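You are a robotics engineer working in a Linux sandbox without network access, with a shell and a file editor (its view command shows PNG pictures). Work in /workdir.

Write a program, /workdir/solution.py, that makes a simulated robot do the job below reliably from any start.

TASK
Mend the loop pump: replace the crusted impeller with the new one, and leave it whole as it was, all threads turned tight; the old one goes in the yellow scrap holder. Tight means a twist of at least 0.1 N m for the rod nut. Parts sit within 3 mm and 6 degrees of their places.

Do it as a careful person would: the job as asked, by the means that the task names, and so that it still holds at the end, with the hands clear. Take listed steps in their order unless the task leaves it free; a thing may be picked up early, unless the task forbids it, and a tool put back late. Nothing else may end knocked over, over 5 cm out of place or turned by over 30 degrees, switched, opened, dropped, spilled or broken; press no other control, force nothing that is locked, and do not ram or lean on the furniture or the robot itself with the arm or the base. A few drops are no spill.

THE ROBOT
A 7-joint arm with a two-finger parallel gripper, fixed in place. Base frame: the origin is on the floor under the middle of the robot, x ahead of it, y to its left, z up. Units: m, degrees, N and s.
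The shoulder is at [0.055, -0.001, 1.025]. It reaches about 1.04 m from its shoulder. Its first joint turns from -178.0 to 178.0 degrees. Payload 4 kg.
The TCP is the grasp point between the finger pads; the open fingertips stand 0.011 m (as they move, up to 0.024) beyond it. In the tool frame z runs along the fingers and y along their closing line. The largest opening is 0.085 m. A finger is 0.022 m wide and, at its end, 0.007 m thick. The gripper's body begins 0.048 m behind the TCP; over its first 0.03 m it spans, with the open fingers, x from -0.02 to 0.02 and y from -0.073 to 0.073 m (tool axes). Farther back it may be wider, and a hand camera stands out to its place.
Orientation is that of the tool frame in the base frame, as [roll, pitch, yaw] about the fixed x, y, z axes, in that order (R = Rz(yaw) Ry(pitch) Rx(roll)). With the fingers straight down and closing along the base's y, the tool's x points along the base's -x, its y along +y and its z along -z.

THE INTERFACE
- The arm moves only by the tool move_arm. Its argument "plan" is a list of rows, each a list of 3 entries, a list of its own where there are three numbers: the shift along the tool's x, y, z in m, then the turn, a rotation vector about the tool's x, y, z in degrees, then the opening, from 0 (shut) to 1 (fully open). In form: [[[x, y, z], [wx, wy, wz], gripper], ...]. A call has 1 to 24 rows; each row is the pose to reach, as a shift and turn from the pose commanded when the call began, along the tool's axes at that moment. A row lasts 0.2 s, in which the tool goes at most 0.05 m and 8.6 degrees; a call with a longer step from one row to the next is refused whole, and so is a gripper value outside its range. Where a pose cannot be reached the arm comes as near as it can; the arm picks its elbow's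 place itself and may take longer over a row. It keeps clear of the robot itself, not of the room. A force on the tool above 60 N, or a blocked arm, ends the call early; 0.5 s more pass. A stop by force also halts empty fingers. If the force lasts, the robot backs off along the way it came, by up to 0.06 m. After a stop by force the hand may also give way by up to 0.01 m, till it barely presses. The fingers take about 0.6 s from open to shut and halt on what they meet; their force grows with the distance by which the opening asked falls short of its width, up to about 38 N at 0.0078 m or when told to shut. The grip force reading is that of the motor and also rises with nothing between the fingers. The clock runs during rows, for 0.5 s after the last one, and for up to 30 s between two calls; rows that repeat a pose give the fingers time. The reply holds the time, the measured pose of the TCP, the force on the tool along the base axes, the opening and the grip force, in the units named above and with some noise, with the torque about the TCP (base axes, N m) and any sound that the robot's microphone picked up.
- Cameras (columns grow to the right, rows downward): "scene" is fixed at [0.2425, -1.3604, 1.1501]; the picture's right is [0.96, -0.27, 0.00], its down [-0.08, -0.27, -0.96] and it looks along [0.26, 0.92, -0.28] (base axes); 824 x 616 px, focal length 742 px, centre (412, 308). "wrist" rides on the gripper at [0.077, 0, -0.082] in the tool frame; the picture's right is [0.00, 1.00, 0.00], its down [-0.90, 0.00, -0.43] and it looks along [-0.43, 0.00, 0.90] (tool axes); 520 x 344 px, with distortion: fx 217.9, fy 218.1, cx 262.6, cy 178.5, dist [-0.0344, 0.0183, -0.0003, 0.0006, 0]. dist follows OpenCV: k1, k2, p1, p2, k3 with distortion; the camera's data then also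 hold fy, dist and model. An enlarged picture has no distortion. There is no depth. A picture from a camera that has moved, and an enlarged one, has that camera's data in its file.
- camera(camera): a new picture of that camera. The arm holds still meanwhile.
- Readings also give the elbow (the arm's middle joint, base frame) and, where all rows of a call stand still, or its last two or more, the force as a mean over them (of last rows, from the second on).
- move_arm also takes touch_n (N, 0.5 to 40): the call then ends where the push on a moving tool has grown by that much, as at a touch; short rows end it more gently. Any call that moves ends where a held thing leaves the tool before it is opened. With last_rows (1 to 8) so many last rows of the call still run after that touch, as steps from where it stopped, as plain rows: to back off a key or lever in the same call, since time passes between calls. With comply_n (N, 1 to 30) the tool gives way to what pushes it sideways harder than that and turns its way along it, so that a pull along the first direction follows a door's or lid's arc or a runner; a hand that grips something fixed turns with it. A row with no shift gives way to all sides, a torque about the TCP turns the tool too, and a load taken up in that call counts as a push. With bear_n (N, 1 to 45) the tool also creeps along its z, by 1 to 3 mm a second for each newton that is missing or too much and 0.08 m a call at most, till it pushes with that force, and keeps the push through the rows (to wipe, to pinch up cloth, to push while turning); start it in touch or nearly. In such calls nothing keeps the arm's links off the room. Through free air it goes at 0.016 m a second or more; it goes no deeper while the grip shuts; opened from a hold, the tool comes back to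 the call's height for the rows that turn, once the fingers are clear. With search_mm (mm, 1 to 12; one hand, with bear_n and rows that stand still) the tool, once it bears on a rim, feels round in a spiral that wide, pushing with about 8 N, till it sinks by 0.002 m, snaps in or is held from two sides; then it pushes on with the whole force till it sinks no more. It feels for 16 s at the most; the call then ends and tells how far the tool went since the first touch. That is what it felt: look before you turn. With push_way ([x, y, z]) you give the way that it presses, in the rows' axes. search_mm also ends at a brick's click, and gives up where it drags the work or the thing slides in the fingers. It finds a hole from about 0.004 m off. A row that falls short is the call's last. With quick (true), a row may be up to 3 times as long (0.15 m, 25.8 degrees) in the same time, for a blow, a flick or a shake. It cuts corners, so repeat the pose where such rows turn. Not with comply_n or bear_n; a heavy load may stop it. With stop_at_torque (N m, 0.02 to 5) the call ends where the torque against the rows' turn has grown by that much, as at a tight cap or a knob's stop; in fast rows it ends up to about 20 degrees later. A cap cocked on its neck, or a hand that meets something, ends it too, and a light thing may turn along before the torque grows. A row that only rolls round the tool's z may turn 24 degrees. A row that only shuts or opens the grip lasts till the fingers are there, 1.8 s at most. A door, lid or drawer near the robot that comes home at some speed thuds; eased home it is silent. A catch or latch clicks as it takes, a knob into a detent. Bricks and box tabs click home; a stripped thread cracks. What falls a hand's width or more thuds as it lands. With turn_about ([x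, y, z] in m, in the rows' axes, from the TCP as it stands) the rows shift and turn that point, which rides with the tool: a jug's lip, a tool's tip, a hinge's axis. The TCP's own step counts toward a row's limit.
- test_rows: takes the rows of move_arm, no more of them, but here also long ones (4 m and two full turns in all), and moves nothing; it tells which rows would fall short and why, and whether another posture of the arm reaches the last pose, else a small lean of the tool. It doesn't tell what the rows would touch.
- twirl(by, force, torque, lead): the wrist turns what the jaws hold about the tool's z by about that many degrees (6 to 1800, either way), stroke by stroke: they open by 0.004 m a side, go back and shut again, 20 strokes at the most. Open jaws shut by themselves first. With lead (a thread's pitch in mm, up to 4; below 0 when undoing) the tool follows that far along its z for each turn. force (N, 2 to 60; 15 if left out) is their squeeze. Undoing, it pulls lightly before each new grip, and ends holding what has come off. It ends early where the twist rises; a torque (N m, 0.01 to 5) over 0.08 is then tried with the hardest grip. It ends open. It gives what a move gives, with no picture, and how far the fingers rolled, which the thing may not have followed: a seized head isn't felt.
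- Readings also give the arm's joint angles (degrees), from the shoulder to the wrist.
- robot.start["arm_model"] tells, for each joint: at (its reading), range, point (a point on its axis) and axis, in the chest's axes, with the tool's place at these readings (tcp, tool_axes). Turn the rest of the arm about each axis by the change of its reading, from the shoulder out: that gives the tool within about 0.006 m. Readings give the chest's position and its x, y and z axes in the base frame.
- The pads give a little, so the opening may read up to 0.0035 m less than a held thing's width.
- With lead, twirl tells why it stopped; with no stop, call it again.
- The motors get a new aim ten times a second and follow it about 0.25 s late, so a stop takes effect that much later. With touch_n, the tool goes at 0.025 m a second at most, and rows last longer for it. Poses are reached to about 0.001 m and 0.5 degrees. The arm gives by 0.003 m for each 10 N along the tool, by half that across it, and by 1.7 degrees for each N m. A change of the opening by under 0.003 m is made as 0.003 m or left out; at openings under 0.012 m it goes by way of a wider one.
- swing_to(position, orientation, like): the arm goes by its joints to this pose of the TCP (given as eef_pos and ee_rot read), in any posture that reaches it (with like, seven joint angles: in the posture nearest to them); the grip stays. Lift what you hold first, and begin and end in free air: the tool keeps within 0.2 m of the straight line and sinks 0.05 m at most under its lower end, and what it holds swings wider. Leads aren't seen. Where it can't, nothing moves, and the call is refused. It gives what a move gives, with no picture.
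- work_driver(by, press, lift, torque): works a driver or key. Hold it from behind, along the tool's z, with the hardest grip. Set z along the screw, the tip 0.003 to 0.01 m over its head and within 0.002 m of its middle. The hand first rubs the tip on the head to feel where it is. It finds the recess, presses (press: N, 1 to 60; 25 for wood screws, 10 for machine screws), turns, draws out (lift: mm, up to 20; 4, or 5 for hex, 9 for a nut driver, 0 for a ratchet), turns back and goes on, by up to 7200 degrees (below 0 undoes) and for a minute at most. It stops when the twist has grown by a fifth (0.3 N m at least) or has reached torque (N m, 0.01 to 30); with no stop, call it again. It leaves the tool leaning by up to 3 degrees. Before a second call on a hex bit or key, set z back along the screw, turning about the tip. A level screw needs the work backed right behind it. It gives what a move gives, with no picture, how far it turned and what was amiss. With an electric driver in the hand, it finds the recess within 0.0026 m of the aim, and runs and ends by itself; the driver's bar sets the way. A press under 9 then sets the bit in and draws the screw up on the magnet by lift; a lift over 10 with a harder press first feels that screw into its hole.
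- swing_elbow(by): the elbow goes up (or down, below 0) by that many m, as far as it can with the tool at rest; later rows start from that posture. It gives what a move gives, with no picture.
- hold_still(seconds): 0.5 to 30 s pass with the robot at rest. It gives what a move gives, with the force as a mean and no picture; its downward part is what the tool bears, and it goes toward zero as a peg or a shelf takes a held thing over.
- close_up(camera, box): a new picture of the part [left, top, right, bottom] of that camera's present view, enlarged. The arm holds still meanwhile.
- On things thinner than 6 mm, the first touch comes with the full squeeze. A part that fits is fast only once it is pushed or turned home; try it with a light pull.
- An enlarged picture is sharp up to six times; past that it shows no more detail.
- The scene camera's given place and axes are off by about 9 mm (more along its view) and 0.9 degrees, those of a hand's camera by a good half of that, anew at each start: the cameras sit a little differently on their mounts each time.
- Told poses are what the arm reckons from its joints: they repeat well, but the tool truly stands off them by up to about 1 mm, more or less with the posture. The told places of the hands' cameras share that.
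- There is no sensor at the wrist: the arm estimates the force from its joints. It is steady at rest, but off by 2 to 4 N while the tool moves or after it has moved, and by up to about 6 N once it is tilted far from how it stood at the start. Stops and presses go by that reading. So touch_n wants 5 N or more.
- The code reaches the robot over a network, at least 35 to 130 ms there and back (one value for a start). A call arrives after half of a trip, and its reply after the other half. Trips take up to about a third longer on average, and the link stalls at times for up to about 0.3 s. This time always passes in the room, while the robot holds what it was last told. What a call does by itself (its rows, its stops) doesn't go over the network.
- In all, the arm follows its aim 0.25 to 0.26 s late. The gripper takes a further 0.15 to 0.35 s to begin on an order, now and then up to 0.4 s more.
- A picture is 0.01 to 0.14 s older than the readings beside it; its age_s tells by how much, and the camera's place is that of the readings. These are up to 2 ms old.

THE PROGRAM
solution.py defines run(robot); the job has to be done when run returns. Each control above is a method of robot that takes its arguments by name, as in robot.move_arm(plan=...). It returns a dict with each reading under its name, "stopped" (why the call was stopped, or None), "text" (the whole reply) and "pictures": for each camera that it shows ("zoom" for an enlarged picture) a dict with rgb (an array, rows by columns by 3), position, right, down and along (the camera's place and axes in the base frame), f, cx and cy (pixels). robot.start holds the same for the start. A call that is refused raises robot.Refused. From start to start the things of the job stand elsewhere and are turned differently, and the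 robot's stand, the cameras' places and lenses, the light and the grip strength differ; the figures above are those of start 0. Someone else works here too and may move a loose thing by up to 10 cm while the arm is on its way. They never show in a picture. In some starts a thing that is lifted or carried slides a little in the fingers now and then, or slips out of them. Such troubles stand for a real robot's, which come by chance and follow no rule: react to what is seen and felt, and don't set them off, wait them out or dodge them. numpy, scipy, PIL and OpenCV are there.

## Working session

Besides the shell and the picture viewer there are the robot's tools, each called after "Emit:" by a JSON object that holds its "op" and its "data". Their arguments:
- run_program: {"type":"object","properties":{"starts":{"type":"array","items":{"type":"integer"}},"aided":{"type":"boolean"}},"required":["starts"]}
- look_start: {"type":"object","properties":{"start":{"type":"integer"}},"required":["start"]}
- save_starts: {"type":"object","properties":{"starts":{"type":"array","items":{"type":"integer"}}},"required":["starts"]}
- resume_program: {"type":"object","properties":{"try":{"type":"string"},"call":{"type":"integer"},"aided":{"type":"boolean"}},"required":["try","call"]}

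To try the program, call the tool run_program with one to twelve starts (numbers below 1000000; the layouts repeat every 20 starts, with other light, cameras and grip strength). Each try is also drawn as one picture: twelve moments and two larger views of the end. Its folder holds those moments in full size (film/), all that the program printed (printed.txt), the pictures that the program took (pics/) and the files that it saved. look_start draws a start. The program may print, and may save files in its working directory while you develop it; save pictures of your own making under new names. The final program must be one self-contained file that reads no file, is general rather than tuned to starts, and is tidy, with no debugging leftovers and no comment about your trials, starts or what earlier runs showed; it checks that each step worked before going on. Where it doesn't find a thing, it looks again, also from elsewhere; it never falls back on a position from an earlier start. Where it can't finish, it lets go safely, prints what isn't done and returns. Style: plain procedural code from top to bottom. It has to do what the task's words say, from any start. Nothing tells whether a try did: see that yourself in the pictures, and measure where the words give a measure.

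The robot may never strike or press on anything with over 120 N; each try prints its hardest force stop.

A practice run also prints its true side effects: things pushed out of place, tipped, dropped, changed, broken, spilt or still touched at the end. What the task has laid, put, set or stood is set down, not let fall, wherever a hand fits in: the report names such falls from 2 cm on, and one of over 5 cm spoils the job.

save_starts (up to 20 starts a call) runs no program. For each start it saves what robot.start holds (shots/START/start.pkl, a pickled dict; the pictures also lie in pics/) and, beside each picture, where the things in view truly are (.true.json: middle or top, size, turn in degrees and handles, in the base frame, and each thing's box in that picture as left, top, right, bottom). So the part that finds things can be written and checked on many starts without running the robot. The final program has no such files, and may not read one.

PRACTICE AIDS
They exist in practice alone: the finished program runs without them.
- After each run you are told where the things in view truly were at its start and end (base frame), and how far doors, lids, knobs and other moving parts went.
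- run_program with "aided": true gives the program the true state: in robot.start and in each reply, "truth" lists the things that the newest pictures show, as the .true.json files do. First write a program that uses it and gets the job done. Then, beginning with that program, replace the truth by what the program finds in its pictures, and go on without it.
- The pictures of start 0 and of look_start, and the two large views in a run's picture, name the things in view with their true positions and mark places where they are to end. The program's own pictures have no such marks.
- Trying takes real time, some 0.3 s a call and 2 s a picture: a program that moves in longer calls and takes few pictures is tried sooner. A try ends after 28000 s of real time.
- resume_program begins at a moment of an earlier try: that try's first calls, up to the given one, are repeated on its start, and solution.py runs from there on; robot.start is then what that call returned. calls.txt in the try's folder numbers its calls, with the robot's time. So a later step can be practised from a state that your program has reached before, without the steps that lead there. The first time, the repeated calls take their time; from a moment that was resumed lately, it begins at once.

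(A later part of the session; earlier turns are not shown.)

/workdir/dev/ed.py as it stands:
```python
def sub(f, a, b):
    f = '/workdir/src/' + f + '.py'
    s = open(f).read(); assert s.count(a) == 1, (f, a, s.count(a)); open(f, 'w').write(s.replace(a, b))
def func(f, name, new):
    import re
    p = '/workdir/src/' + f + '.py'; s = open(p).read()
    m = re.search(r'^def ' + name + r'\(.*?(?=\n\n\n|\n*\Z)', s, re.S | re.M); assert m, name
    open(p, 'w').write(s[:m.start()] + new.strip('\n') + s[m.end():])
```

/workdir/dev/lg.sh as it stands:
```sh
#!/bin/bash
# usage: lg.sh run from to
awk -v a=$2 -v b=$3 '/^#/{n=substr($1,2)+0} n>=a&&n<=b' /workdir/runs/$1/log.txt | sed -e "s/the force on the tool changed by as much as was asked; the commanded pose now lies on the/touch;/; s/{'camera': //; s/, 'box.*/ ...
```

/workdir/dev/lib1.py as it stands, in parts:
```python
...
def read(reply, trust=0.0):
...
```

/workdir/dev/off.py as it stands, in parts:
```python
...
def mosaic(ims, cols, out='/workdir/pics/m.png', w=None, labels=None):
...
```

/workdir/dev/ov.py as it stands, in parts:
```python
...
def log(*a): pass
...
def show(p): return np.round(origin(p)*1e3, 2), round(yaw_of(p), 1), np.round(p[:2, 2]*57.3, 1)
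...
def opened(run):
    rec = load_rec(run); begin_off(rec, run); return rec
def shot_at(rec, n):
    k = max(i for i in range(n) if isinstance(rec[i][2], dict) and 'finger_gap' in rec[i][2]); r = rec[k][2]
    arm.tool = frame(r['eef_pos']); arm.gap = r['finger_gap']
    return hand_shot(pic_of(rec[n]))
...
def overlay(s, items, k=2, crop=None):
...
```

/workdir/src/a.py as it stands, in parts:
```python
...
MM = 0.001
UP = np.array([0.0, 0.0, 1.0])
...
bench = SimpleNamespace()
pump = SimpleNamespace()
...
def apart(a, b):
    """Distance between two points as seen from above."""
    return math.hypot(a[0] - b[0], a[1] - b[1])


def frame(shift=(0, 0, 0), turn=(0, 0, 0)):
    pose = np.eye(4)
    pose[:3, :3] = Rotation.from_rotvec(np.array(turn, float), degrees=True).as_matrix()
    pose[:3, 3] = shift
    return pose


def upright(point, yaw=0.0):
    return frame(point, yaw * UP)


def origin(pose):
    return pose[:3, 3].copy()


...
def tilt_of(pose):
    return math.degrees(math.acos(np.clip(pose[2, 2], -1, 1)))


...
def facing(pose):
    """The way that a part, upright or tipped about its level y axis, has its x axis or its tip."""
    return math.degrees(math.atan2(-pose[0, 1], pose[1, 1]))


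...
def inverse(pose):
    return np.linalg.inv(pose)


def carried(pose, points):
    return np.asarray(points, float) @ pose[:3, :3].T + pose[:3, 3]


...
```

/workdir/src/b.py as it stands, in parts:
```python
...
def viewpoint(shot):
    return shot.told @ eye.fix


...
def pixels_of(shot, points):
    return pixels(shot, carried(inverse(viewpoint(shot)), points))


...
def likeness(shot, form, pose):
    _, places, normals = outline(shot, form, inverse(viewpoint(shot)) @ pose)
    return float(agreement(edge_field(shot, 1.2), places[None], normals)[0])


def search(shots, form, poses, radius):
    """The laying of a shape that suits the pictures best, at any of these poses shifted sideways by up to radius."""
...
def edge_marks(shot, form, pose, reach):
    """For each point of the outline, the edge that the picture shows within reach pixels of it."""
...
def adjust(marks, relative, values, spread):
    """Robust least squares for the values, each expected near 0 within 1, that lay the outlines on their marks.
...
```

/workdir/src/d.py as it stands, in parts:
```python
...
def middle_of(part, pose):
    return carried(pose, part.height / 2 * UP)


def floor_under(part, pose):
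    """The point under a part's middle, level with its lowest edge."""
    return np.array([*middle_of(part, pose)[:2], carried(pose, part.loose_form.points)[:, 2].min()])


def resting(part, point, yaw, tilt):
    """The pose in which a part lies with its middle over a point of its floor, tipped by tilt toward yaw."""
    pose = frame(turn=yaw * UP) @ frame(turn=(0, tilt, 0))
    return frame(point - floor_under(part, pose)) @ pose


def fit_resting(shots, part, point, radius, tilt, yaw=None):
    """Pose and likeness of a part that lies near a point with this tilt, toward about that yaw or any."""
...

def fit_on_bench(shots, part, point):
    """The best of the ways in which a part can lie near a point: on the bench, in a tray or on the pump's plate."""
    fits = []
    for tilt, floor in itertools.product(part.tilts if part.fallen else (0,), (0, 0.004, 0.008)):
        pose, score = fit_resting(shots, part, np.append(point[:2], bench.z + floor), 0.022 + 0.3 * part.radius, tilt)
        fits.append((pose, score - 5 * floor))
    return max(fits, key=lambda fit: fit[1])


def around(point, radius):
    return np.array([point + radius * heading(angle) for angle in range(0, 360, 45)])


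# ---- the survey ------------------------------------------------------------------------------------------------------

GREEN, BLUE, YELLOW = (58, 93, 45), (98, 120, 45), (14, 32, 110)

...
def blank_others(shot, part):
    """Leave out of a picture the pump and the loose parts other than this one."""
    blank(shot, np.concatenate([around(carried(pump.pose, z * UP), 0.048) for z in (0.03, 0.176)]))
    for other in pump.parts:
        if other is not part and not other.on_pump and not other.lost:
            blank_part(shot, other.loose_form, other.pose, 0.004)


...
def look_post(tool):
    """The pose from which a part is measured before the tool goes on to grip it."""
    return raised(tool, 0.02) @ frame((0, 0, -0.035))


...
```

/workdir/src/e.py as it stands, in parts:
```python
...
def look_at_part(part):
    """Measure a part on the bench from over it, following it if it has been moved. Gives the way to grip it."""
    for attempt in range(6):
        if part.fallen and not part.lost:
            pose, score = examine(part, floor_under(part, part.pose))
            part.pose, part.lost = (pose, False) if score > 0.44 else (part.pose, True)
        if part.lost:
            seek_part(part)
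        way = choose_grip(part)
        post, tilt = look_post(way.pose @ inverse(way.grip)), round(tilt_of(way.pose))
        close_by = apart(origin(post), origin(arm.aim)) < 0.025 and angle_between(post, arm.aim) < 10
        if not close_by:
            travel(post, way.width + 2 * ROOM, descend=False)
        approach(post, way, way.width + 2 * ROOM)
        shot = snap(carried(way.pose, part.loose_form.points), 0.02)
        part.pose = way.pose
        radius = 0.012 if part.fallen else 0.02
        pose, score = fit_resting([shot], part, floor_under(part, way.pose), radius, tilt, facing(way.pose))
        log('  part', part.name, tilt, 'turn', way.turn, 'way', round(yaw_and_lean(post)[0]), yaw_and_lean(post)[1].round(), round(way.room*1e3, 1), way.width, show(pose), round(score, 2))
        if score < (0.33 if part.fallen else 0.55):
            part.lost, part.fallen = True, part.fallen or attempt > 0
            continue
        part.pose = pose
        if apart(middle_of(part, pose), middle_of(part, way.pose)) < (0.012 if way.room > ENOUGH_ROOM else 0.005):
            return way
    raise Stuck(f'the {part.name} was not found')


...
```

```bash
cd /workdir; sed -n 130,150p src/d.py; bash dev/l.sh 030_start56 370 520 170; cat dev/off.py dev/ov.py dev/l.sh; ls; ls runs 2>/dev/null | tail -20
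```

```text
        if sized(patch, 0.08, 0.15) and patch.fill > 0.7 and apart(patch.middle, SHOULDER) < 1.05:
            close = snap(around(patch.middle, 0.065))
            found = fit_standing(close, IMPELLER, [upright(patch.middle - 0.006 * UP)], 0.055)
            log('  spare?', patch.middle.round(3), patch.sides.round(3), round(found[1], 2))
            best = max(best, found, key=lambda pair: pair[1])
    return best[0]


def find_holder(shot):
    """The picture and the pixel in the middle of the yellow patch that is a rectangle of the holder's size."""
    yellow = [patch for patch in patches(shot, colour_mask(shot.rgb, YELLOW), bench.z + 0.02)
              if sized(patch, 0.07, 0.115) and patch.fill > 0.85 and apart(patch.middle, SHOULDER) < 0.9]
    return (shot, pixels_of(shot, max(yellow, key=lambda patch: patch.fill).middle)) if yellow else None


def map_bench(shot):
    """Note where the mat is free, where cloth lies and where the leaflet rises behind the mat."""
    cell = 0.005
    grid = np.array([[(x, y, bench.z) for y in np.arange(-1.0, 1.0, cell)] for x in np.arange(0.1, 1.0, cell)])
    green = (sample(colour_mask(shot.rgb, GREEN), pixels_of(shot, grid)) > 127).astype(np.uint8)
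    _, labels, stats, _ = cv2.connectedComponentsWithStats(cv2.morphologyEx(green, cv2.MORPH_CLOSE, np.ones((3, 3))))
371STEP install ['reservoir tube']
375 part reservoir tube 0 turn 0 way -7 [0. 0.] 13.8 0.056 ([479.61, -309.59, 740.32]), 52.8, 0.0) 0.95
#380 move_ t697.6 0.4777 -0.3091 0.9715 | 179.9 0.2 -7.1 F -0.2 0.1 -2.0 Mz 0.06 g 0.0 1.6 j7 19.0 ['stopped in row 5: the held thing left the tool; the commanded pose is
380 AGAIN True
382STEP install ['reservoir tube']
401 seek [0.484 -0.361 0.74 ] ([513.17, -391.93, 768.22]), 119.2, 90.0) 0.16
408 seek [0.457 -0.378 0.74 ] ([488.9 , -328.9 , 772.22]), -95.2, 90.0) 0.24
416 seek [0.496 -0.344 0.74 ] ([478.26, -332.15, 768.22]), -61.8, 90.0) 0.17
423 seek [0.609 -0.199 0.74 ] ([626.47, -219.55, 740.32]), 52.6, 0.0) 0.18
431 seek [0.355 -0.375 0.74 ] ([350.29, -370.4 , 768.22]), -90.0, 90.0) 0.18
438 seek [0.604 -0.406 0.74 ] ([621.45, -355.31, 768.22]), -95.3, 90.0) 0.19
446 seek [0.597 -0.675 0.74 ] ([638.56, -719.64, 768.22]), 155.3, 90.0) 0.23
454 seek [0.587 -0.692 0.74 ] ([572.81, -696.54, 768.22]), -24.2, 90.0) 0.28
462 seek [0.449 -0.51 0.74 ] ([492.71, -497.52, 768.22]), 146.1, 90.0) 0.28
469 seek [0.479 -0.31 0.74 ] ([459.98, -286.13, 768.22]), -0.1, 90.0) 0.21
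469 AGAIN False
471STEP install ['reservoir tube']
490 seek [0.483 -0.361 0.74 ] ([493.28, -322.3 , 768.22]), -102.5, 90.0) 0.19
497 seek [0.458 -0.377 0.74 ] ([489.4 , -329.72, 772.22]), -98.3, 90.0) 0.23
505 seek [0.496 -0.341 0.74 ] ([477.54, -332.89, 768.22]), -61.5, 90.0) 0.18
512 seek [0.352 -0.367 0.74 ] ([352.77, -305.11, 768.22]), -90.1, 90.0) 0.27
519 seek [0.609 -0.198 0.74 ] ([631.78, -214.36, 740.32]), 52.6, 0.0) 0.18
import pickle, cv2, numpy as np
def load_rec(run):
    out = []
    with open(f'/workdir/runs/{run}/rec.pkl', 'rb') as f:
        while True:
            try: out.append(pickle.load(f))
            except EOFError: return out
def pic_of(item, name=None):
    ps = item[2]['pictures']
    p = ps[name] if name else list(ps.values())[0]
    return dict(p, rgb=cv2.imdecode(p['rgb'], 1))
def mosaic(ims, cols, out='/workdir/pics/m.png', w=None, labels=None):
    ims = [cv2.cvtColor(i, cv2.COLOR_GRAY2RGB) if i.ndim == 2 else i for i in ims]
    if w: ims = [cv2.resize(i, (w, int(i.shape[0]*w/i.shape[1])), interpolation=cv2.INTER_AREA if w < i.shape[1] else cv2.INTER_CUBIC) for i in ims]
    H = max(i.shape[0] for i in ims); W = max(i.shape[1] for i in ims)
    M = np.zeros((H*((len(ims)+cols-1)//cols), W*cols, 3), np.uint8)
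    for k, i in enumerate(ims):
        y, x = H*(k//cols), W*(k%cols)
        M[y:y+i.shape[0], x:x+i.shape[1]] = np.clip(i, 0, 255)
        if labels: cv2.putText(M, str(labels[k]), (x+3, y+13), 0, 0.42, (255,0,255), 1)
    cv2.imwrite(out, M[..., ::-1])
if __name__ == '__main__':
    import sys
    rec = load_rec(sys.argv[1]); ns = [int(a) for a in sys.argv[4:]]
    mosaic([pic_of(rec[n])['rgb'] for n in ns], int(sys.argv[2]), w=int(sys.argv[3]), labels=ns)
import sys; sys.path.insert(0, '/workdir/dev')
from off import *
import time, re
def log(*a): pass
for _f in 'abcd': exec(open(f'/workdir/src/{_f}.py').read())
def show(p): return np.round(origin(p)*1e3, 2), round(yaw_of(p), 1), np.round(p[:2, 2]*57.3, 1)
np.set_printoptions(suppress=True)
def begin_off(rec, run=None):
    s = rec[0][2]
    tool = frame(s['eef_pos']); tool[:3,:3] = Rotation.from_euler('xyz', s['ee_rot'], degrees=True).as_matrix()
    picture = s['pictures']['wrist']
    eye.mount = inverse(tool) @ camera_frame(picture); eye.fix = np.eye(4)
    eye.f, eye.centre, eye.size = picture['f'], np.array([picture['cx'], picture['cy']]), np.array([520, 344])
    list_parts(); bench.z = 0.74; arm.held = None
    if run:
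        line = [l for l in open(f'/workdir/runs/{run}/log.txt') if 'calibrated' in l][0]
        v = [float(x) for x in re.findall(r'-?\d+\.\d*', line)]
        eye.fix = frame(np.array(v[:3])*MM, v[5:8]); pump.pose = upright(np.array(v[8:11])*MM, v[11]); bench.z = pump.pose[2, 3]
def opened(run):
    rec = load_rec(run); begin_off(rec, run); return rec
def shot_at(rec, n):
    k = max(i for i in range(n) if isinstance(rec[i][2], dict) and 'finger_gap' in rec[i][2]); r = rec[k][2]
    arm.tool = frame(r['eef_pos']); arm.gap = r['finger_gap']
    return hand_shot(pic_of(rec[n]))
def truth_at(rec, n):
    T = {}
    for t in rec[n][2].get('truth', []): T.setdefault(t['name'], []).append(t)
    return T
def overlay(s, items, k=2, crop=None):
    im = s.rgb.copy(); im[s.free == 0] = im[s.free == 0]*0.6 + np.array([60, 0, 60])
    im = cv2.resize(im, None, fx=k, fy=k, interpolation=cv2.INTER_CUBIC)
    for form, pose in items:
        for u in outline(s, form, inverse(viewpoint(s)) @ pose)[1]:
            if abs(u).max() < 3000: cv2.circle(im, tuple(np.round(((u + 0.5)*k - 0.5)*8).astype(int)), 7, (255, 0, 0), -1, cv2.LINE_AA, 3)
    if crop:
        c = ((pixels_of(s, carried(items[0][1], items[0][0].points)).mean(0))*k).astype(int)
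        x = int(np.clip(c[0] - crop//2, 0, im.shape[1] - crop)); y = int(np.clip(c[1] - crop//2, 0, im.shape[0] - crop))
        im = im[y:y+crop, x:x+crop]
    return im
#!/bin/bash
# program's own log lines; usage: l.sh run [from to] [width]
awk -v a=${2:-0} -v b=${3:-99999} '/^#/{n=substr($1,2)+0} n>=a&&n<=b{ if ($0 !~ /^#/ && $0 !~ /^      T/) print n $0; else if ($0 ~ /^#.*(stopped|heard|reach|REFUSED)/ && $0 !~ /changed by as much/) print }' /workdir/runs/$1/log.txt | sed -e 's/array(//g; s/np.float64//g; s/  */ /g; s/\([0-9]\.[0-9][0-9][0-9][0-9]\)[0-9]*/\1/g; s/\[ /[/g' | cut -c1-${4:-170}
__pycache__
dev
pics
runs
shots
solution.py
src
src_v16
src_v19
src_v23
src_v29
start0
024_start19
024_start5
024_start9
025_start18
026_start12
027_start17
028_start19
029_start18
030_start37
030_start38
030_start39
030_start41
030_start44
030_start45
030_start46
030_start48
030_start49
030_start52
030_start53
030_start56
```

```bash
cd /workdir; bash dev/lg.sh 030_start56 380 402 110 | grep -n "close_up" ; python3 dev/off.py 030_start56 3 560 386 389 392 396 401 408; grep -n "calibrated" runs/030_start56/log.txt
```

```text
9:#386 close_up 'wrist'
13:#390 close_up 'wrist'
17:#394 close_up 'wrist'
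20:#397 close_up 'wrist'
24:#401 close_up 'wrist'
44:  calibrated (array([-2.19, -2.66,  0.66]), 0.2, 0.4) [ 0.16 -0.34  0.2 ] (array([ 486.9 , -449.5 ,  740.32]), 52.7, 0.0)Traceback (most recent call last):
  File "/workdir/dev/off.py", line 25, in <module>
    mosaic([pic_of(rec[n])['rgb'] for n in ns], int(sys.argv[2]), w=int(sys.argv[3]), labels=ns)
            ~~~~~~^^^^^^^^
  File "/workdir/dev/off.py", line 10, in pic_of
    p = ps[name] if name else list(ps.values())[0]
                              ~~~~~~~~~~~~~~~~~^^^
IndexError: list index out of range
```

```bash
cd /workdir; python3 dev/off.py 030_start56 3 560 386 390 394 397 401 408
```

```text
(no output)
```

View /workdir/pics/m.png

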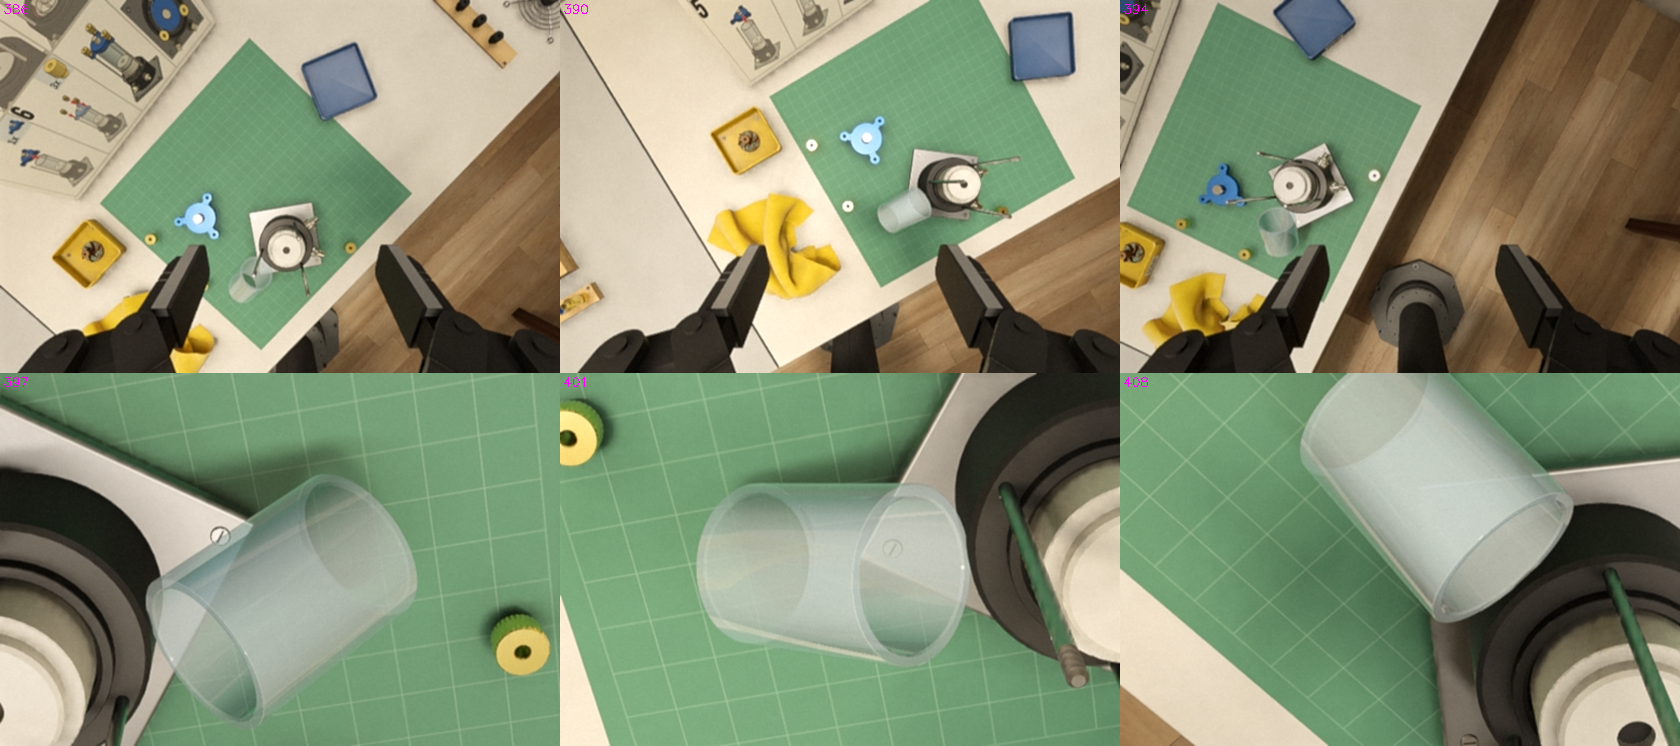

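```bash
cd /workdir; bash dev/l.sh 030_start37 120 260 150; bash dev/lg.sh 030_start37 126 190 60 | grep close_up | tr '\n' ' '
```

```text
122 pull 0.0025 2.3
123 pull 0.0045 4.6
#126 move_ t217.8 0.4396 -0.32 0.9584 | 180.0 0.1 104.7 F 0.4 -0.3 0.7 Mz 0.07 g 0.0 21.4 j7 122.7 ['heard: thud', 'stopped in row 9: the held thing l
126 AGAIN True
128STEP remove ['rod nut']
147 seek [0.218 -0.684 0.741] ([203.41, -677.55, 751.28]), -89.3, 90.0) 0.23
154 seek [0.461 -0.703 0.741] ([450.45, -680.42, 750.68]), 58.5, 57.0) 0.18
162 seek [0.378 -0.215 0.741] ([351.83, -199.09, 750.68]), -31.2, 57.0) 0.07
170 seek [0.46 -0.146 0.741] ([450.05, -172.57, 755.28]), 129.2, 90.0) 0.21
178 seek [0.002 -0.792 0.741] ([13.41, -793.72, 746.68]), 94.8, 57.0) 0.14
185 seek [0.628 -0.178 0.741] ([601.6 , -193.22, 746.68]), 69.4, 57.0) 0.09
189 VIA HOME [16.3, 32.8, 110.6, 114.1, -31.0, 80.2, -59.1]
194 seek [0.303 -0.225 0.741] ([288.08, -246.41, 746.68]), -1.9, 57.0) 0.09
202 seek [0.521 -0.135 0.741] ([510.88, -143.91, 746.68]), -15.1, 57.0) 0.14
209 seek [0.44 -0.32 0.741] ([452.44, -326.97, 746.68]), -87.4, 57.0) 0.22
209 AGAIN False
211STEP remove ['rod nut']
230 seek [0.379 -0.212 0.741] ([371.9 , -179.91, 750.68]), -104.7, 57.0) 0.15
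238 seek [0.46 -0.703 0.741] ([450.02, -679.89, 746.68]), 64.4, 57.0) 0.21
246 seek [0.457 -0.142 0.741] ([449.56, -172.84, 755.28]), 128.0, 90.0) 0.21
253 seek [0.473 -0.19 0.741] ([451.34, -185.29, 757.28]), -180.0, 180.0) 0.2
#132 close_up 'wrist' #136 close_up 'wrist' #140 close_up 'wrist' #143 close_up 'wrist' #147 close_up 'wrist' #150 close_up 'wrist' #154 close_up 'wrist' #158 close_up 'wrist' #162 close_up 'wrist' #166 close_up 'wrist' #170 close_up 'wrist' #174 close_up 'wrist' #178 close_up 'wrist' #181 close_up 'wrist' #185 close_up 'wrist' #189 close_up 'wrist' 
```

```bash
cd /workdir; python3 dev/off.py 030_start37 3 560 132 136 140 158 162 170; cp pics/m.png pics/m1.png; bash dev/l.sh 027_start17 0 999 120 | grep -A14 "AGAIN True" | tail -32
```

```text
678 DROPPED rod nut [0.55 -0.47 0.878]
678 AGAIN True
680STEP do_up ['rod nut']
699 seek [0.389 -0.388 0.74 ] ([385.4 , -394.56, 750.13]), 55.8, 90.0) 0.61
705 part rod nut 90 turn 90 way 56 [0. -40.] 10.5 0.02 ([386.28, -393.11, 750.13]), 55.3, 90.0) 0.72
715 down True 0 2.1 way -144 [0. 50.]
731 part rod nut 0 turn 0 way -35 [0. 0.] 7.6 0.02 ([388.86, -390.41, 740.13]), -144.6, 0.0) 0.61
740 pump ([370.44, -512.71, 740.13]), 49.3, 0.0) 0.77
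741 tips ([369.9 , -512.4 , 740.13]), 49.7, 0.0) 0.72
742 in hand rod nut was [0.13 -0. 26.67] firm [0.08 0.03 26.67] 0.82 loose [0.15 0.2 26.68] [-0.3 -0.7] 0.82
744 inserted rod nut True 4.0 [-0.7 0.16]
750 nut [383.29 -550.37 903.06] 0.82 rise 3.93 seen 3.48 moved [-0.11 -0.33]
755 pull 0.0025 0.1
760 nut [383.22 -550.75 902.35] 0.84 rise 3.22 seen 2.68 moved [-0.07 -0.38]
767 nut [383.26 -550.85 901.64] 0.83 rise 2.51 seen 2.25 moved [0.04 -0.1 ]
774 nut [383.19 -550.73 900.93] 0.86 rise 1.8 seen 1.31 moved [-0.07 0.12]
--
828 AGAIN True
830STEP do_up ['rod nut']
830 ON PUMP?
834 pump ([371.33, -514.23, 740.13]), 49.4, 0.0) 0.63
838 nut [335.77 -505.28 904.11] 0.1 rise 4.98 seen 4.75 moved [3.76 1.58]
838 AGAIN False
840STEP do_up ['rod nut']
859 seek [0.462 -0.699 0.74 ] ([446.92, -675.94, 745.52]), 56.9, 57.0) 0.25
863 VIA HOME [62.5, 16.1, 111.7, 116.8, -16.0, 70.2, -114.5]
868 seek [0.387 -0.12 0.74 ] ([384.53, -96.42, 745.52]), 9.2, 57.0) 0.18
876 seek [0.26 -0.445 0.74 ] ([286.32, -460.74, 750.13]), 87.5, 90.0) 0.21
883 seek [0.372 -0.161 0.74 ] ([351.66, -155.17, 740.13]), 49.4, 0.0) 0.15
890 seek [0.332 -0.507 0.74 ] ([338.01, -495.85, 750.13]), -175.9, 90.0) 0.21
890 ON PUMP?
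894 pump ([371.23, -514.1 , 740.13]), 49.4, 0.0) 0.64
```

View /workdir/pics/m1.png

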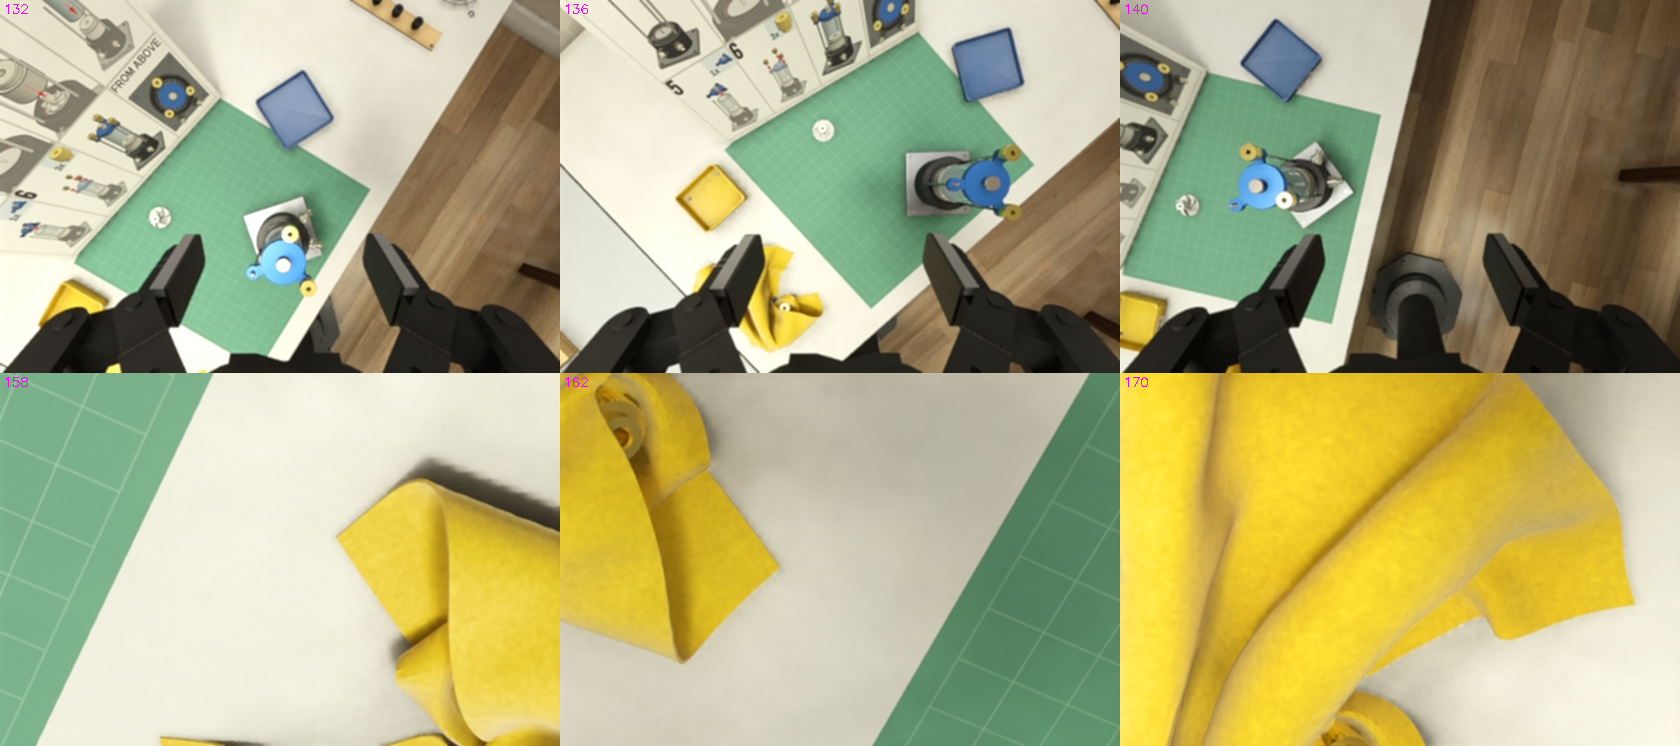

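```bash
cd /workdir; cat dev/dr.py | head -40; for r in runs/0[12][0-9]_start* runs/03*_start*; do f=$r/log.txt; [ -f $f ] || continue; if ! grep -q DROPPED $f; then n=$(grep -c "left the tool" $f); if [ $n -gt 0 ]; then echo "$(basename $r) $n $(grep -c 'GAVE UP' $f) $(awk '/^STEP/{s=$2" "$3" "$4} /left the tool/{printf "[%s @%s,%s,%s] ", s, $4,$5,$6}' $f | tr -d "'")"; fi; fi; done
```

```text
# one line per drop: what was found, against the truth; usage: dr.py prefix
import sys, glob, re
for d in sorted(glob.glob(f'/workdir/runs/{sys.argv[1]}*')):
    print('==', d.split('/')[-1]); cur = ''; n = 0; name = None; truth = False
    for l in open(d + '/log.txt'):
        w = l.split()
        if not w: continue
        if l[0] == '#':
            n = w[0]
            if 'left the tool' in l: cur += ' REALSLIP'
            if 'passed its limit' in l: cur += ' FORCE'
            if 'out of reach' in l: cur += ' short'
        elif w[0] == 'DROPPED':
            if cur: print(cur)
            name = ' '.join(w[1:3]); cur = f'  {n} {w[1][:4]}-{w[2][:4]}'; truth = True
        elif w[0] == 'T' and truth and ' '.join(w[1:3]) == name:
            z = float(w[5].strip('],'))
            if name != 'rod nut' or abs(z - 0.907) > 0.001: cur += f" T(z{(z-0.74)*1e3:.0f},t{w[9]})"; truth = False
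        elif w[0] == 'seek': cur += f' s{w[-1]}'
        elif w[0] == 'part' and cur and name:
            m = re.search(r'(\d+) turn (\d+) way \S+ \[(.*?)\] (\S+)', l)
            cur += f" [{m[1]}-{m[2]} l{m[3].split()[1].strip('.')} r{float(m[4]):.0f} {w[-1]}]"
        elif w[0] in ('AGAIN', 'met', 'ON', 'SLID', 'SEARCHED'):
            if w[0] != 'AGAIN' or '[' in cur or ' s' in cur or not cur: cur += f' {w[0]}' + (n if w[0] == 'AGAIN' else '')
        elif w[0] in ('inserted',) and cur: print(cur, 'OK'); cur = ''; name = None
        elif w[0] == 'STEP' and cur and ('[' in cur) and not cur.endswith(('met', str(prev))): print(cur, '.'); cur = ''; name = None
        elif 'Stuck:' in l or 'Error' in l: cur += ' ' + l.strip()[-70:]
        if w[0] == 'AGAIN': prev = n
    print(cur, 'end', n)
013_start0 1 0 [remove rod nut @0.3442,-0.5208,0.9578] 
014_start5 1 0 [ @0.4838,-0.4772,0.9372] 
016_start22 2 0 [bring_near [new impeller] @0.4464,-0.7413,0.9361] [do_up [rod nut] @0.3598,-0.5503,0.9381] 
018_start3 1 0 [one [rod nut] @0.4372,-0.4366,0.9571] 
020_start32 1 0 [remove [rod nut] @0.2866,-0.4818,0.9475] 
030_start37 1 1 [remove [rod nut] @0.4396,-0.32,0.9584] 
030_start38 3 0 [remove [reservoir tube] @0.4591,-0.4879,0.9962] [install [reservoir tube] @0.4492,-0.548,0.9881] [install [reservoir top] @0.5601,-0.3601,0.7947] 
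030_start49 1 0 [bring_near [new impeller] @0.2999,-0.6313,0.8232] 
030_start56 1 1 [install [reservoir tube] @0.4777,-0.3091,0.9715] 
```

```bash
cd /workdir; cat dev/x8.py; cat dev/mk.sh; python3 - <<'E'
import json,glob
f=glob.glob('shots/17/pics/*scene*.true.json')+glob.glob('start0/pics/*scene*.true.json')
d=json.load(open(f[0]))
for t in (d if isinstance(d,list) else d.get('things',d)):
    if 'tow' in str(t) or 'cloth' in str(t) or 'rag' in str(t): print(t)
E
ls runs/030_start37; head -c 1500 runs/030_start37/printed.txt
```

```text
import random
_travel, _lift_off, _prepare = travel, lift_off, prepare
SAB = SimpleNamespace(done=set())
def prepare(robot):
    _prepare(robot)
    SAB.rng = random.Random(int(robot.start['pictures']['scene']['position'][0] * 1e4))
def chance(part, phase, p):
    key = (id(part), phase)
    if key in SAB.done or part is pump.whole: return False
    SAB.done.add(key)
    return SAB.rng.random() < p
def slip(step):
    part, arm.held = arm.held, None
    follow([frame(step * k) @ arm.aim for k in (1, 2, 3, 4)], gap=arm.width + 0.012)
    arm.held = part
    log('  DROPPED', part.name, origin(arm.tool).round(3))
    raise Again
def lift_off(part):
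    if part.fallen or part is pump.top or not chance(part, 'lift', P_LIFT): return _lift_off(part)
    grip_on_pump(part, between_rods)
    part.on_pump = False
    feel(raised(arm.aim, part.entry + 0.003), 10)
    go(raised(arm.aim, SAB.rng.uniform(0.0, 0.03)), 0.015)
    slip(0.01 * UP)
def travel(goal, gap=None, descend=True):
    part, rng = arm.held, SAB.rng
    if part and not part.fallen:
        high = arm.aim[2, 3] > bench.z + 0.15
        if high and pump.old.on_pump and chance(part, 'off', P_OFF):
            way = (origin(goal) - origin(arm.aim)) * (1, 1, 0)
            _travel(frame(way * rng.uniform(0.0, 0.7)) @ arm.aim)
            slip(0.015 * way / max(np.linalg.norm(way), 0.01))
        if not high and not pump.old.on_pump and chance(part, 'back', P_BACK):
            way = (origin(goal) - origin(arm.aim)) * (1, 1, 0)
            _travel(frame(way * rng.uniform(0.0, 0.7)) @ arm.aim, descend=False)
            slip(0.015 * way / max(np.linalg.norm(way), 0.01))
        if not high and not pump.old.on_pump and chance(part, ('on', pump.old.on_pump), P_ON):
            go(raised(arm.aim, rng.uniform(0.04, 0.08)))
            tool = arm.aim @ frame(turn=(0, rng.uniform(10, 40), 0))
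            if comfortable(tool) and clearance(tool, arm.width + ROOM, obstacles(part)) > 0.01: go(tool)
            slip(0.01 * UP)
    return _travel(goal, gap, descend)
P_LIFT, P_OFF, P_BACK, P_ON = 0.15, 0.15, 0.25, 0.3
#!/bin/bash
cd /workdir; bash dev/build.sh "src/a.py src/b.py src/c.py src/d.py src/e.py $EXTRA" $1 $2
calls.txt
film
film.png
log.txt
pics
printed.txt
rec.pkl
solution.py
Stopped: eight tries at it came to nothing. Not done: take off the rod nut; take off the rod nut; take off the rod nut; take off the reservoir top; take off the reservoir tube; take off the pump cover; take off the crusted impeller; fit the new impeller; fit the pump cover; fit the reservoir tube; fit the reservoir top; run down the rod nut; run down the rod nut; run down the rod nut; tighten the rod nut; tighten the rod nut; tighten the rod nut; look the pump over in its place
```

```bash
cd /workdir; cat > dev/t30.py <<'E'
from ov import *
rec = opened('030_start56')
part = pump.tube; part.fallen = True; part.pose = upright((0.479, -0.31, bench.z)); 
for p in pump.parts: p.on_pump = False; p.lost = True
ims = []
for ns, spot in (((397, 401), (0.484, -0.361)), ((404, 408), (0.457, -0.378)), ((412, 416), (0.496, -0.344))):
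    try: shots = [shot_at(rec, n) for n in ns]
    except Exception as e: print(ns, e); continue
    for s in shots: blank_others(s, part)
    best = None
    for tilt in (15, 30, 45, 50, 55, 60, 65, 75):
        t = time.time()
        pose, score = fit_resting(shots, part, np.array([*spot, bench.z]), 0.03, tilt)
        print(ns, tilt, (middle_of(part, pose)*1e3).round(1), round(facing(pose)), round(score, 2), round(time.time()-t, 2))
        if best is None or score > best[1]: best = pose, score
    ims += [overlay(s, [(part.loose_form, best[0])], 1) for s in shots]
mosaic(ims, 3)
E
cd dev; bash lg.sh 030_start56 402 417 60 | grep close_up | tr '\n' ' '; python3 t30.py
```

```text
#404 close_up 'wrist' #408 close_up 'wrist' #412 close_up 'wrist' #416 close_up 'wrist' (397, 401) 15 [ 470.3 -343.   781.3] -142 0.15 1.12
(397, 401) 30 [ 490.3 -357.9  784.6] -90 0.22 1.23
(397, 401) 45 [ 490.6 -359.3  784.8] -78 0.4 1.24
(397, 401) 50 [ 489.3 -360.6  784.2] -82 0.6 1.15
(397, 401) 55 [ 489.9 -361.1  783.2] -79 0.48 1.11
(397, 401) 60 [ 488.9 -361.6  782. ] -85 0.3 1.16
(397, 401) 65 [ 491.1 -361.5  780.4] -74 0.21 1.09
(397, 401) 75 [ 485.3 -364.6  776.3] -98 0.19 1.18
(404, 408) 15 [ 488.4 -389.8  781.3] -70 0.26 1.14
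(404, 408) 30 [ 430.5 -376.7  784.6] 56 0.21 1.17
(404, 408) 45 [ 489.  -376.3  784.8] 78 0.2 1.24
(404, 408) 50 [ 425.4 -382.9  784.2] 61 0.23 1.28
(404, 408) 55 [ 487.3 -381.3  783.2] 73 0.19 1.28
(404, 408) 60 [ 486.2 -384.5  782. ] 75 0.23 1.3
(404, 408) 65 [ 485.  -386.   780.4] 70 0.18 1.18
(404, 408) 75 [ 488.3 -375.   776.3] -90 0.21 1.12
(412, 416) 15 [ 479.4 -343.6  781.3] -175 0.16 1.1
(412, 416) 30 [ 487.7 -357.8  784.6] -98 0.25 1.19
(412, 416) 45 [ 490.3 -359.1  784.8] -77 0.43 1.29
(412, 416) 50 [ 489.  -360.5  784.2] -82 0.6 1.4
(412, 416) 55 [ 489.4 -360.6  783.2] -79 0.49 1.34
(412, 416) 60 [ 489.1 -361.2  782. ] -85 0.3 1.26
(412, 416) 65 [ 490.6 -361.2  780.4] -75 0.23 1.28
(412, 416) 75 [ 483.5 -369.2  776.3] -108 0.19 1.27
```

```bash
cd /workdir; cp -r src src_v30; cat dev/ed.py; grep -n "refine(" src/*.py | cut -c1-150; cat dev/t22.py dev/d19.py | head -70
```

```text
def sub(f, a, b):
    f = '/workdir/src/' + f + '.py'
    s = open(f).read(); assert s.count(a) == 1, (f, a, s.count(a)); open(f, 'w').write(s.replace(a, b))
def func(f, name, new):
    import re
    p = '/workdir/src/' + f + '.py'; s = open(p).read()
    m = re.search(r'^def ' + name + r'\(.*?(?=\n\n\n|\n*\Z)', s, re.S | re.M); assert m, name
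    open(p, 'w').write(s[:m.start()] + new.strip('\n') + s[m.end():])
src/b.py:224:def refine(shot, form, pose, slack, level=None):
src/d.py:49:    pose = refine(shot, form, search([shot], form, poses, radius), np.array([3, 3, 0, 0, 0, 3 * keyed]), level)
src/d.py:79:    poses = [refine(shot, form, guess, np.array([3, 3, 0, 0, 0, step * (period > 0)])) for shot in shots]
src/d.py:207:        pose = refine(shot, form, pose, np.array([5, 5, 5, 1, 1, 2]), 0.16)
src/d.py:217:    log('     ', [tuple((origin(inverse(pump.pose) @ refine(s, form, pump.pose, np.array([2, 2, 0, 0, 0, 2.]), 0.16))[:2]*1e3).round(2).t
src/e.py:30:        pump.pose = refine(shot, TIPS, pump.pose, np.array([1, 1, 0, 0, 0, 1.5]))
src/e.py:149:    pose = refine(shot, part.form, search([shot], part.form, as_gripped, 0.004), firm)
src/e.py:153:    other = max((refine(shot, part.form, guess, loose) for guess in (pose, search([shot], part.form, slid, 0.008))),
src/e.py:399:    seen = refine(shot, NUT, pose, np.array([3, 3, 2, 0, 0, 0]))[2, 3] - seat_of(nut)[2, 3]
from d19 import *
import sys
for run, cs in list(exams())[int(sys.argv[1])::2]:
    rec = opened(run); seen = []; neg = []
    for c in cs:
        key = (c['name'], tuple((c['point'][:2]*50).round()))
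        list_parts(); part = setup(rec, c)
        T = truth_at(rec, c['ups'][1])
        near = [t for t in T.get(c['name'], []) if apart(t['centre'], c['point']) < 0.028 and t['centre'][2] < 0.79]
        if seen.count(key) >= (2 if near else 1): continue
        seen.append(key)
        shots = [shot_at(rec, n) for n in c['ups']]
        for s in shots:
            blank(s, np.concatenate([around(carried(pump.pose, z * UP), 0.048) for z in (0.03, 0.176)]))
        t0 = time.time(); pose, score = fit_on_bench(shots, part, c['point']); dt = time.time() - t0
        if near:
            t = near[0]
            print(run[9:], c['ups'][1], c['name'][:9], 'T', t['tilt'], '->', round(tilt_of(pose)), 'err', round(apart(middle_of(part, pose), t['centre'])*1e3), 'floor', round((floor_under(part, pose)[2]-bench.z)*1e3), 'face', round(facing(pose)), f"{score:.2f} (old {c['old']}) {dt:.0f}s", flush=True)
        else: neg.append(f"{c['name'][-3:]}{score:.2f}")
    print(run[9:], 'neg', *neg, flush=True)
from ov import *
import glob, os
NAMES = dict(new='new impeller', crusted='crusted impeller', rod='rod nut', pump='pump cover')
def exams(prefix='019'):
    for d in sorted(glob.glob(f'/workdir/runs/{prefix}_*')):
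        run = os.path.basename(d); ups = []; name = None; out = []; T = {}; pp = None
        for l in open(d + '/log.txt'):
            w = l.split()
            if not w: continue
            if l[0] == '#' and w[1] == 'close_up': ups.append(int(w[0][1:]))
            elif w[0] == 'STEP' and "['" in l: name = l.split("'")[1]
            elif l.startswith('  pump ('): v = [float(x) for x in re.findall(r'-?\d+\.\d*', l)]; pp = v[:4]
            elif w[0] == 'seek' and w[1] != 'pump':
                v = [float(x) for x in re.findall(r'-?\d+\.\d*', l)]
                out.append(dict(name=name, point=np.array(v[:3]), ups=ups[-2:], old=v[-1], oldtilt=v[-2], pump=pp))
        yield run, out
def part_named(name): return [p for p in pump.parts if p.name == name][0]
def setup(rec, c):
    """loose parts placed by the truth of the last few pictures"""
    if c['pump']: pump.pose = upright(np.array(c['pump'][:3])*MM, c['pump'][3])
    part = part_named(c['name']); part.fallen = part.lost = True; part.on_pump = False; part.pose = upright((0.5, 0, 0.74))
    return part
```

```bash
cd /workdir/dev; cat > p.py <<'E'
from ed import *
import re
func('b', 'refine', '''
def refine(shots, form, pose, slack, level=None, reaches=(6, 4, 3, 2, 2)):
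    """The pose that fits the pictures best. slack: how far each shift (mm) and turn may be off, in the base's axes.

    With level, the edges near that height of the shape count most.
    """
    def varied(v):
        return frame(origin(pose) + v[:3] * slack[:3] * MM, v[3:] * slack[3:]) @ frame(-origin(pose)) @ pose
    cameras, values = [inverse(viewpoint(shot)) for shot in shots], np.zeros(6)
    for reach in reaches:
        marks = [edge_marks(shot, form, varied(values), reach) for shot in shots]
        for mark in marks if level is not None else ():
            mark.weights /= 1 + ((mark.points[:, 2] - level) / 0.04) ** 2
        values = adjust(marks, lambda v, i: cameras[i] @ varied(v), values, 0.3 * reach)
    return varied(values)
''')
for f in 'de':
    p = f'/workdir/src/{f}.py'; s = open(p).read()
    s = s.replace('refine(shot, ', 'refine([shot], ').replace('refine(s, ', 'refine([s], ')
    open(p, 'w').write(s)
func('d', 'fit_resting', '''
def fit_resting(shots, part, pose, radius, any_way=False):
    """Pose and likeness of a part that rests as in this pose and near it, turned about the same way or any way."""
    form, step = part.loose_form if part.fallen else part.form, 0.3 / max(2 * part.radius, part.height)
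    period = 360 if round(tilt_of(pose)) % 180 else 120 * part.keyed
    coarse = np.arange(-period / 2, period / 2, step) if any_way else step * np.arange(-2, 3)
    for turns, span in ((coarse, radius), (step / 2 * np.arange(-2, 3), 0.005)):
        middle = middle_of(part, pose)
        guesses = [frame(middle, turn * UP) @ frame(-middle) @ pose for turn in (turns if period else [0])]
        pose = search(shots, form, guesses, span)
    poses = [refine([shot], form, pose, np.array([3, 3, 0, 0, 0, step * (period > 0)])) for shot in shots]
    discord = apart(middle_of(part, poses[0]), middle_of(part, poses[-1]))
    return poses[0], np.mean([likeness(shot, form, pose) for shot, pose in zip(shots, poses)]) - 15 * discord


def fit_leaning(shots, part, pose):
    """Pose and likeness of a part that leans on something, tipped and raised from a pose as the pictures have it."""
    for reaches in ((14, 10, 8, 6), (8, 6, 4, 3, 2, 2)):
        pose = refine(shots, part.loose_form, pose, np.array([4, 4, 4, 10, 10, 10]), reaches=reaches)
    if not part.keyed:
        pose = resting(part, floor_under(part, pose), math.degrees(math.atan2(pose[1, 2], pose[0, 2])), tilt_of(pose))
    return pose, min(likeness(shot, part.loose_form, pose) for shot in shots) - 0.05
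''')
func('d', 'fit_on_bench', '''
def fit_on_bench(shots, part, point):
    """The best of the ways in which a part can lie near a point: on the bench, on a tray or plate, or leaning."""
    def fit(tilt, floor):
        guess = resting(part, np.append(point[:2], bench.z + floor), facing(part.pose), tilt)
        pose, score = fit_resting(shots, part, guess, 0.022 + 0.3 * part.radius, any_way=True)
        return pose, score - 5 * floor

    def ranked():
        return sorted(fits, key=lambda pair: -pair[1])
    fits = [fit(tilt, floor) for tilt in (part.tilts if part.fallen else (0,)) for floor in (0, 0.004, 0.008)]
    if part.fallen and ranked()[0][1] < 0.5:
        fits += [fit(tilt, 0.002) for tilt in range(12, max(part.tilts) - 6, 13) if not part.keyed]
        fits += [fit_leaning(shots, part, pose) for pose, _ in ranked()[:3]]
    return ranked()[0]
''')
sub('e', "        pose, score = fit_resting([shot], part, floor_under(part, way.pose), radius, tilt, facing(way.pose))\n", "        pose, score = fit_resting([shot], part, way.pose, 0.012 if part.fallen else 0.02)\n")
sub('e', "        radius = 0.012 if part.fallen else 0.02\n", "")
sub('e', "        post, tilt = look_post(way.pose @ inverse(way.grip)), round(tilt_of(way.pose))\n", "        post = look_post(way.pose @ inverse(way.grip))\n")
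sub('e', "log('  part', part.name, tilt, ", "log('  part', part.name, round(tilt_of(way.pose)), ")
E
python3 p.py
cat > t30.py <<'E'
from ov import *
rec = opened('030_start56')
part = pump.tube; part.fallen = True; part.pose = upright((0.479, -0.31, bench.z)); 
for p in pump.parts: p.on_pump = False; p.lost = True
ims = []
for ns, spot in (((397, 401), (0.484, -0.361)), ((404, 408), (0.457, -0.378)), ((412, 416), (0.496, -0.344))):
    shots = [shot_at(rec, n) for n in ns]
    for s in shots: blank_others(s, part)
    for tilt in (38, 45, 51, 58, 64):
        pose, score = fit_resting(shots, part, resting(part, np.array([*spot, bench.z+0.002]), 0, tilt), 0.03, True)
        p2, s2 = fit_leaning(shots, part, pose)
        print(ns, tilt, (middle_of(part, pose)*1e3).round(1), round(facing(pose)), round(score, 2), '->', (middle_of(part, p2)*1e3).round(1), round(facing(p2)), round(tilt_of(p2), 1), round(s2, 2))
    t = time.time(); best = fit_on_bench(shots, part, np.array(spot)); print(show(best[0]), best[1], time.time()-t)
    ims += [overlay(s, [(part.loose_form, best[0])], 1) for s in shots]
mosaic(ims, 3)
E
python3 t30.py
```

```text
(397, 401) 38 [ 491.  -358.5  787.1] -75 0.31 -> [ 490.1 -359.5  785.1] -79 46.5 0.29
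(397, 401) 45 [ 490.5 -359.9  786.8] -78 0.37 -> [ 489.4 -360.4  783.9] -82 50.0 0.5
(397, 401) 51 [ 488.5 -360.5  786. ] -81 0.55 -> [ 489.4 -360.4  783.8] -82 50.2 0.51
(397, 401) 58 [ 489.2 -360.1  784.5] -84 0.3 -> [ 489.1 -360.4  783. ] -83 51.9 0.45
(397, 401) 64 [ 488.9 -361.   782.7] -86 0.24 -> [ 489.1 -360.4  783. ] -83 51.9 0.45
(array([ 484.1, -333.7,  764. ]), -80.6, array([  7.3, -43.9])) 0.5378200622148116 11.75480604171753
(404, 408) 38 [ 428.  -378.5  787.1] 46 0.14 -> [ 428.5 -378.   791. ] 48 38.2 0.12
(404, 408) 45 [ 488.  -361.2  786.8] -68 0.25 -> [ 489.2 -360.2  783.8] -82 50.1 0.59
(404, 408) 51 [ 428.5 -378.4  786. ] 59 0.22 -> [ 428.5 -377.2  786.7] 61 53.6 0.05
(404, 408) 58 [ 487.4 -386.3  784.5] 74 0.17 -> [ 486.2 -385.   783.2] 75 61.7 0.1
(404, 408) 64 [ 483.8 -385.3  782.7] 72 0.19 -> [ 486.2 -385.   783.2] 75 61.8 0.1
(array([ 487.49, -342.72,  769.5 ]), -88.9, array([  1. , -55.8])) 0.23258076200969718 11.597341299057007
(412, 416) 38 [ 490.8 -357.1  787.1] -72 0.32 -> [ 490.4 -359.2  783.4] -78 43.8 0.25
(412, 416) 45 [ 490.3 -359.7  786.8] -78 0.38 -> [ 489.3 -360.3  783.4] -82 50.1 0.49
(412, 416) 51 [ 488.4 -360.4  786. ] -81 0.55 -> [ 489.3 -360.2  783.3] -82 50.3 0.5
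(412, 416) 58 [ 489.1 -359.9  784.5] -85 0.32 -> [ 489.3 -360.2  783.2] -82 50.5 0.51
(412, 416) 64 [ 489.1 -360.5  782.7] -95 0.26 -> [ 488.8 -360.4  782.4] -83 52.0 0.42
(array([ 483.97, -333.54,  764.  ]), -80.7, array([  7.2, -43.9])) 0.5421160161972194 11.343482971191406
```

```bash
cd /workdir/dev; cat > t31.py <<'E'
from ov import *
ims = []; lab = []
for run, true, first in (('030_start37', (0.389, -0.137, 0.753), 128), ('027_start17', (0.404, -0.189, 0.75), 830)):
    rec = opened(run); k = 0
    for n in range(first, len(rec)):
        if rec[n][0] == 'close_up':
            s = shot_at(rec, n); u = pixels_of(s, np.array(true))
            if 15 < u[0] < 505 and 15 < u[1] < 329 and s.free[int(u[1]), int(u[0])]:
                d = carried(inverse(viewpoint(s)), true)[2]; h = int(0.05 * s.f / d)
                key = (round(s.f/100), tuple((origin(s.told)*20).round()))
                if key in lab: continue
                lab.append(key)
                im = cv2.getRectSubPix(s.rgb, (2*h, 2*h), tuple(map(float, u))); ims.append((cv2.resize(im, (260, 260), interpolation=cv2.INTER_CUBIC), f'{run[-2:]} {n} f{s.f:.0f}')); k += 1
                if k >= 6: break
mosaic([i for i, _ in ims], 6, labels=[l for _, l in ims])
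E
python3 t31.py; sed -i "s/list(exams())/list(exams(sys.argv[2]))/" t22.py; (nohup python3 t22.py 0 019 > t22_a.txt 2>&1 &)
```

```text
(no output)
```

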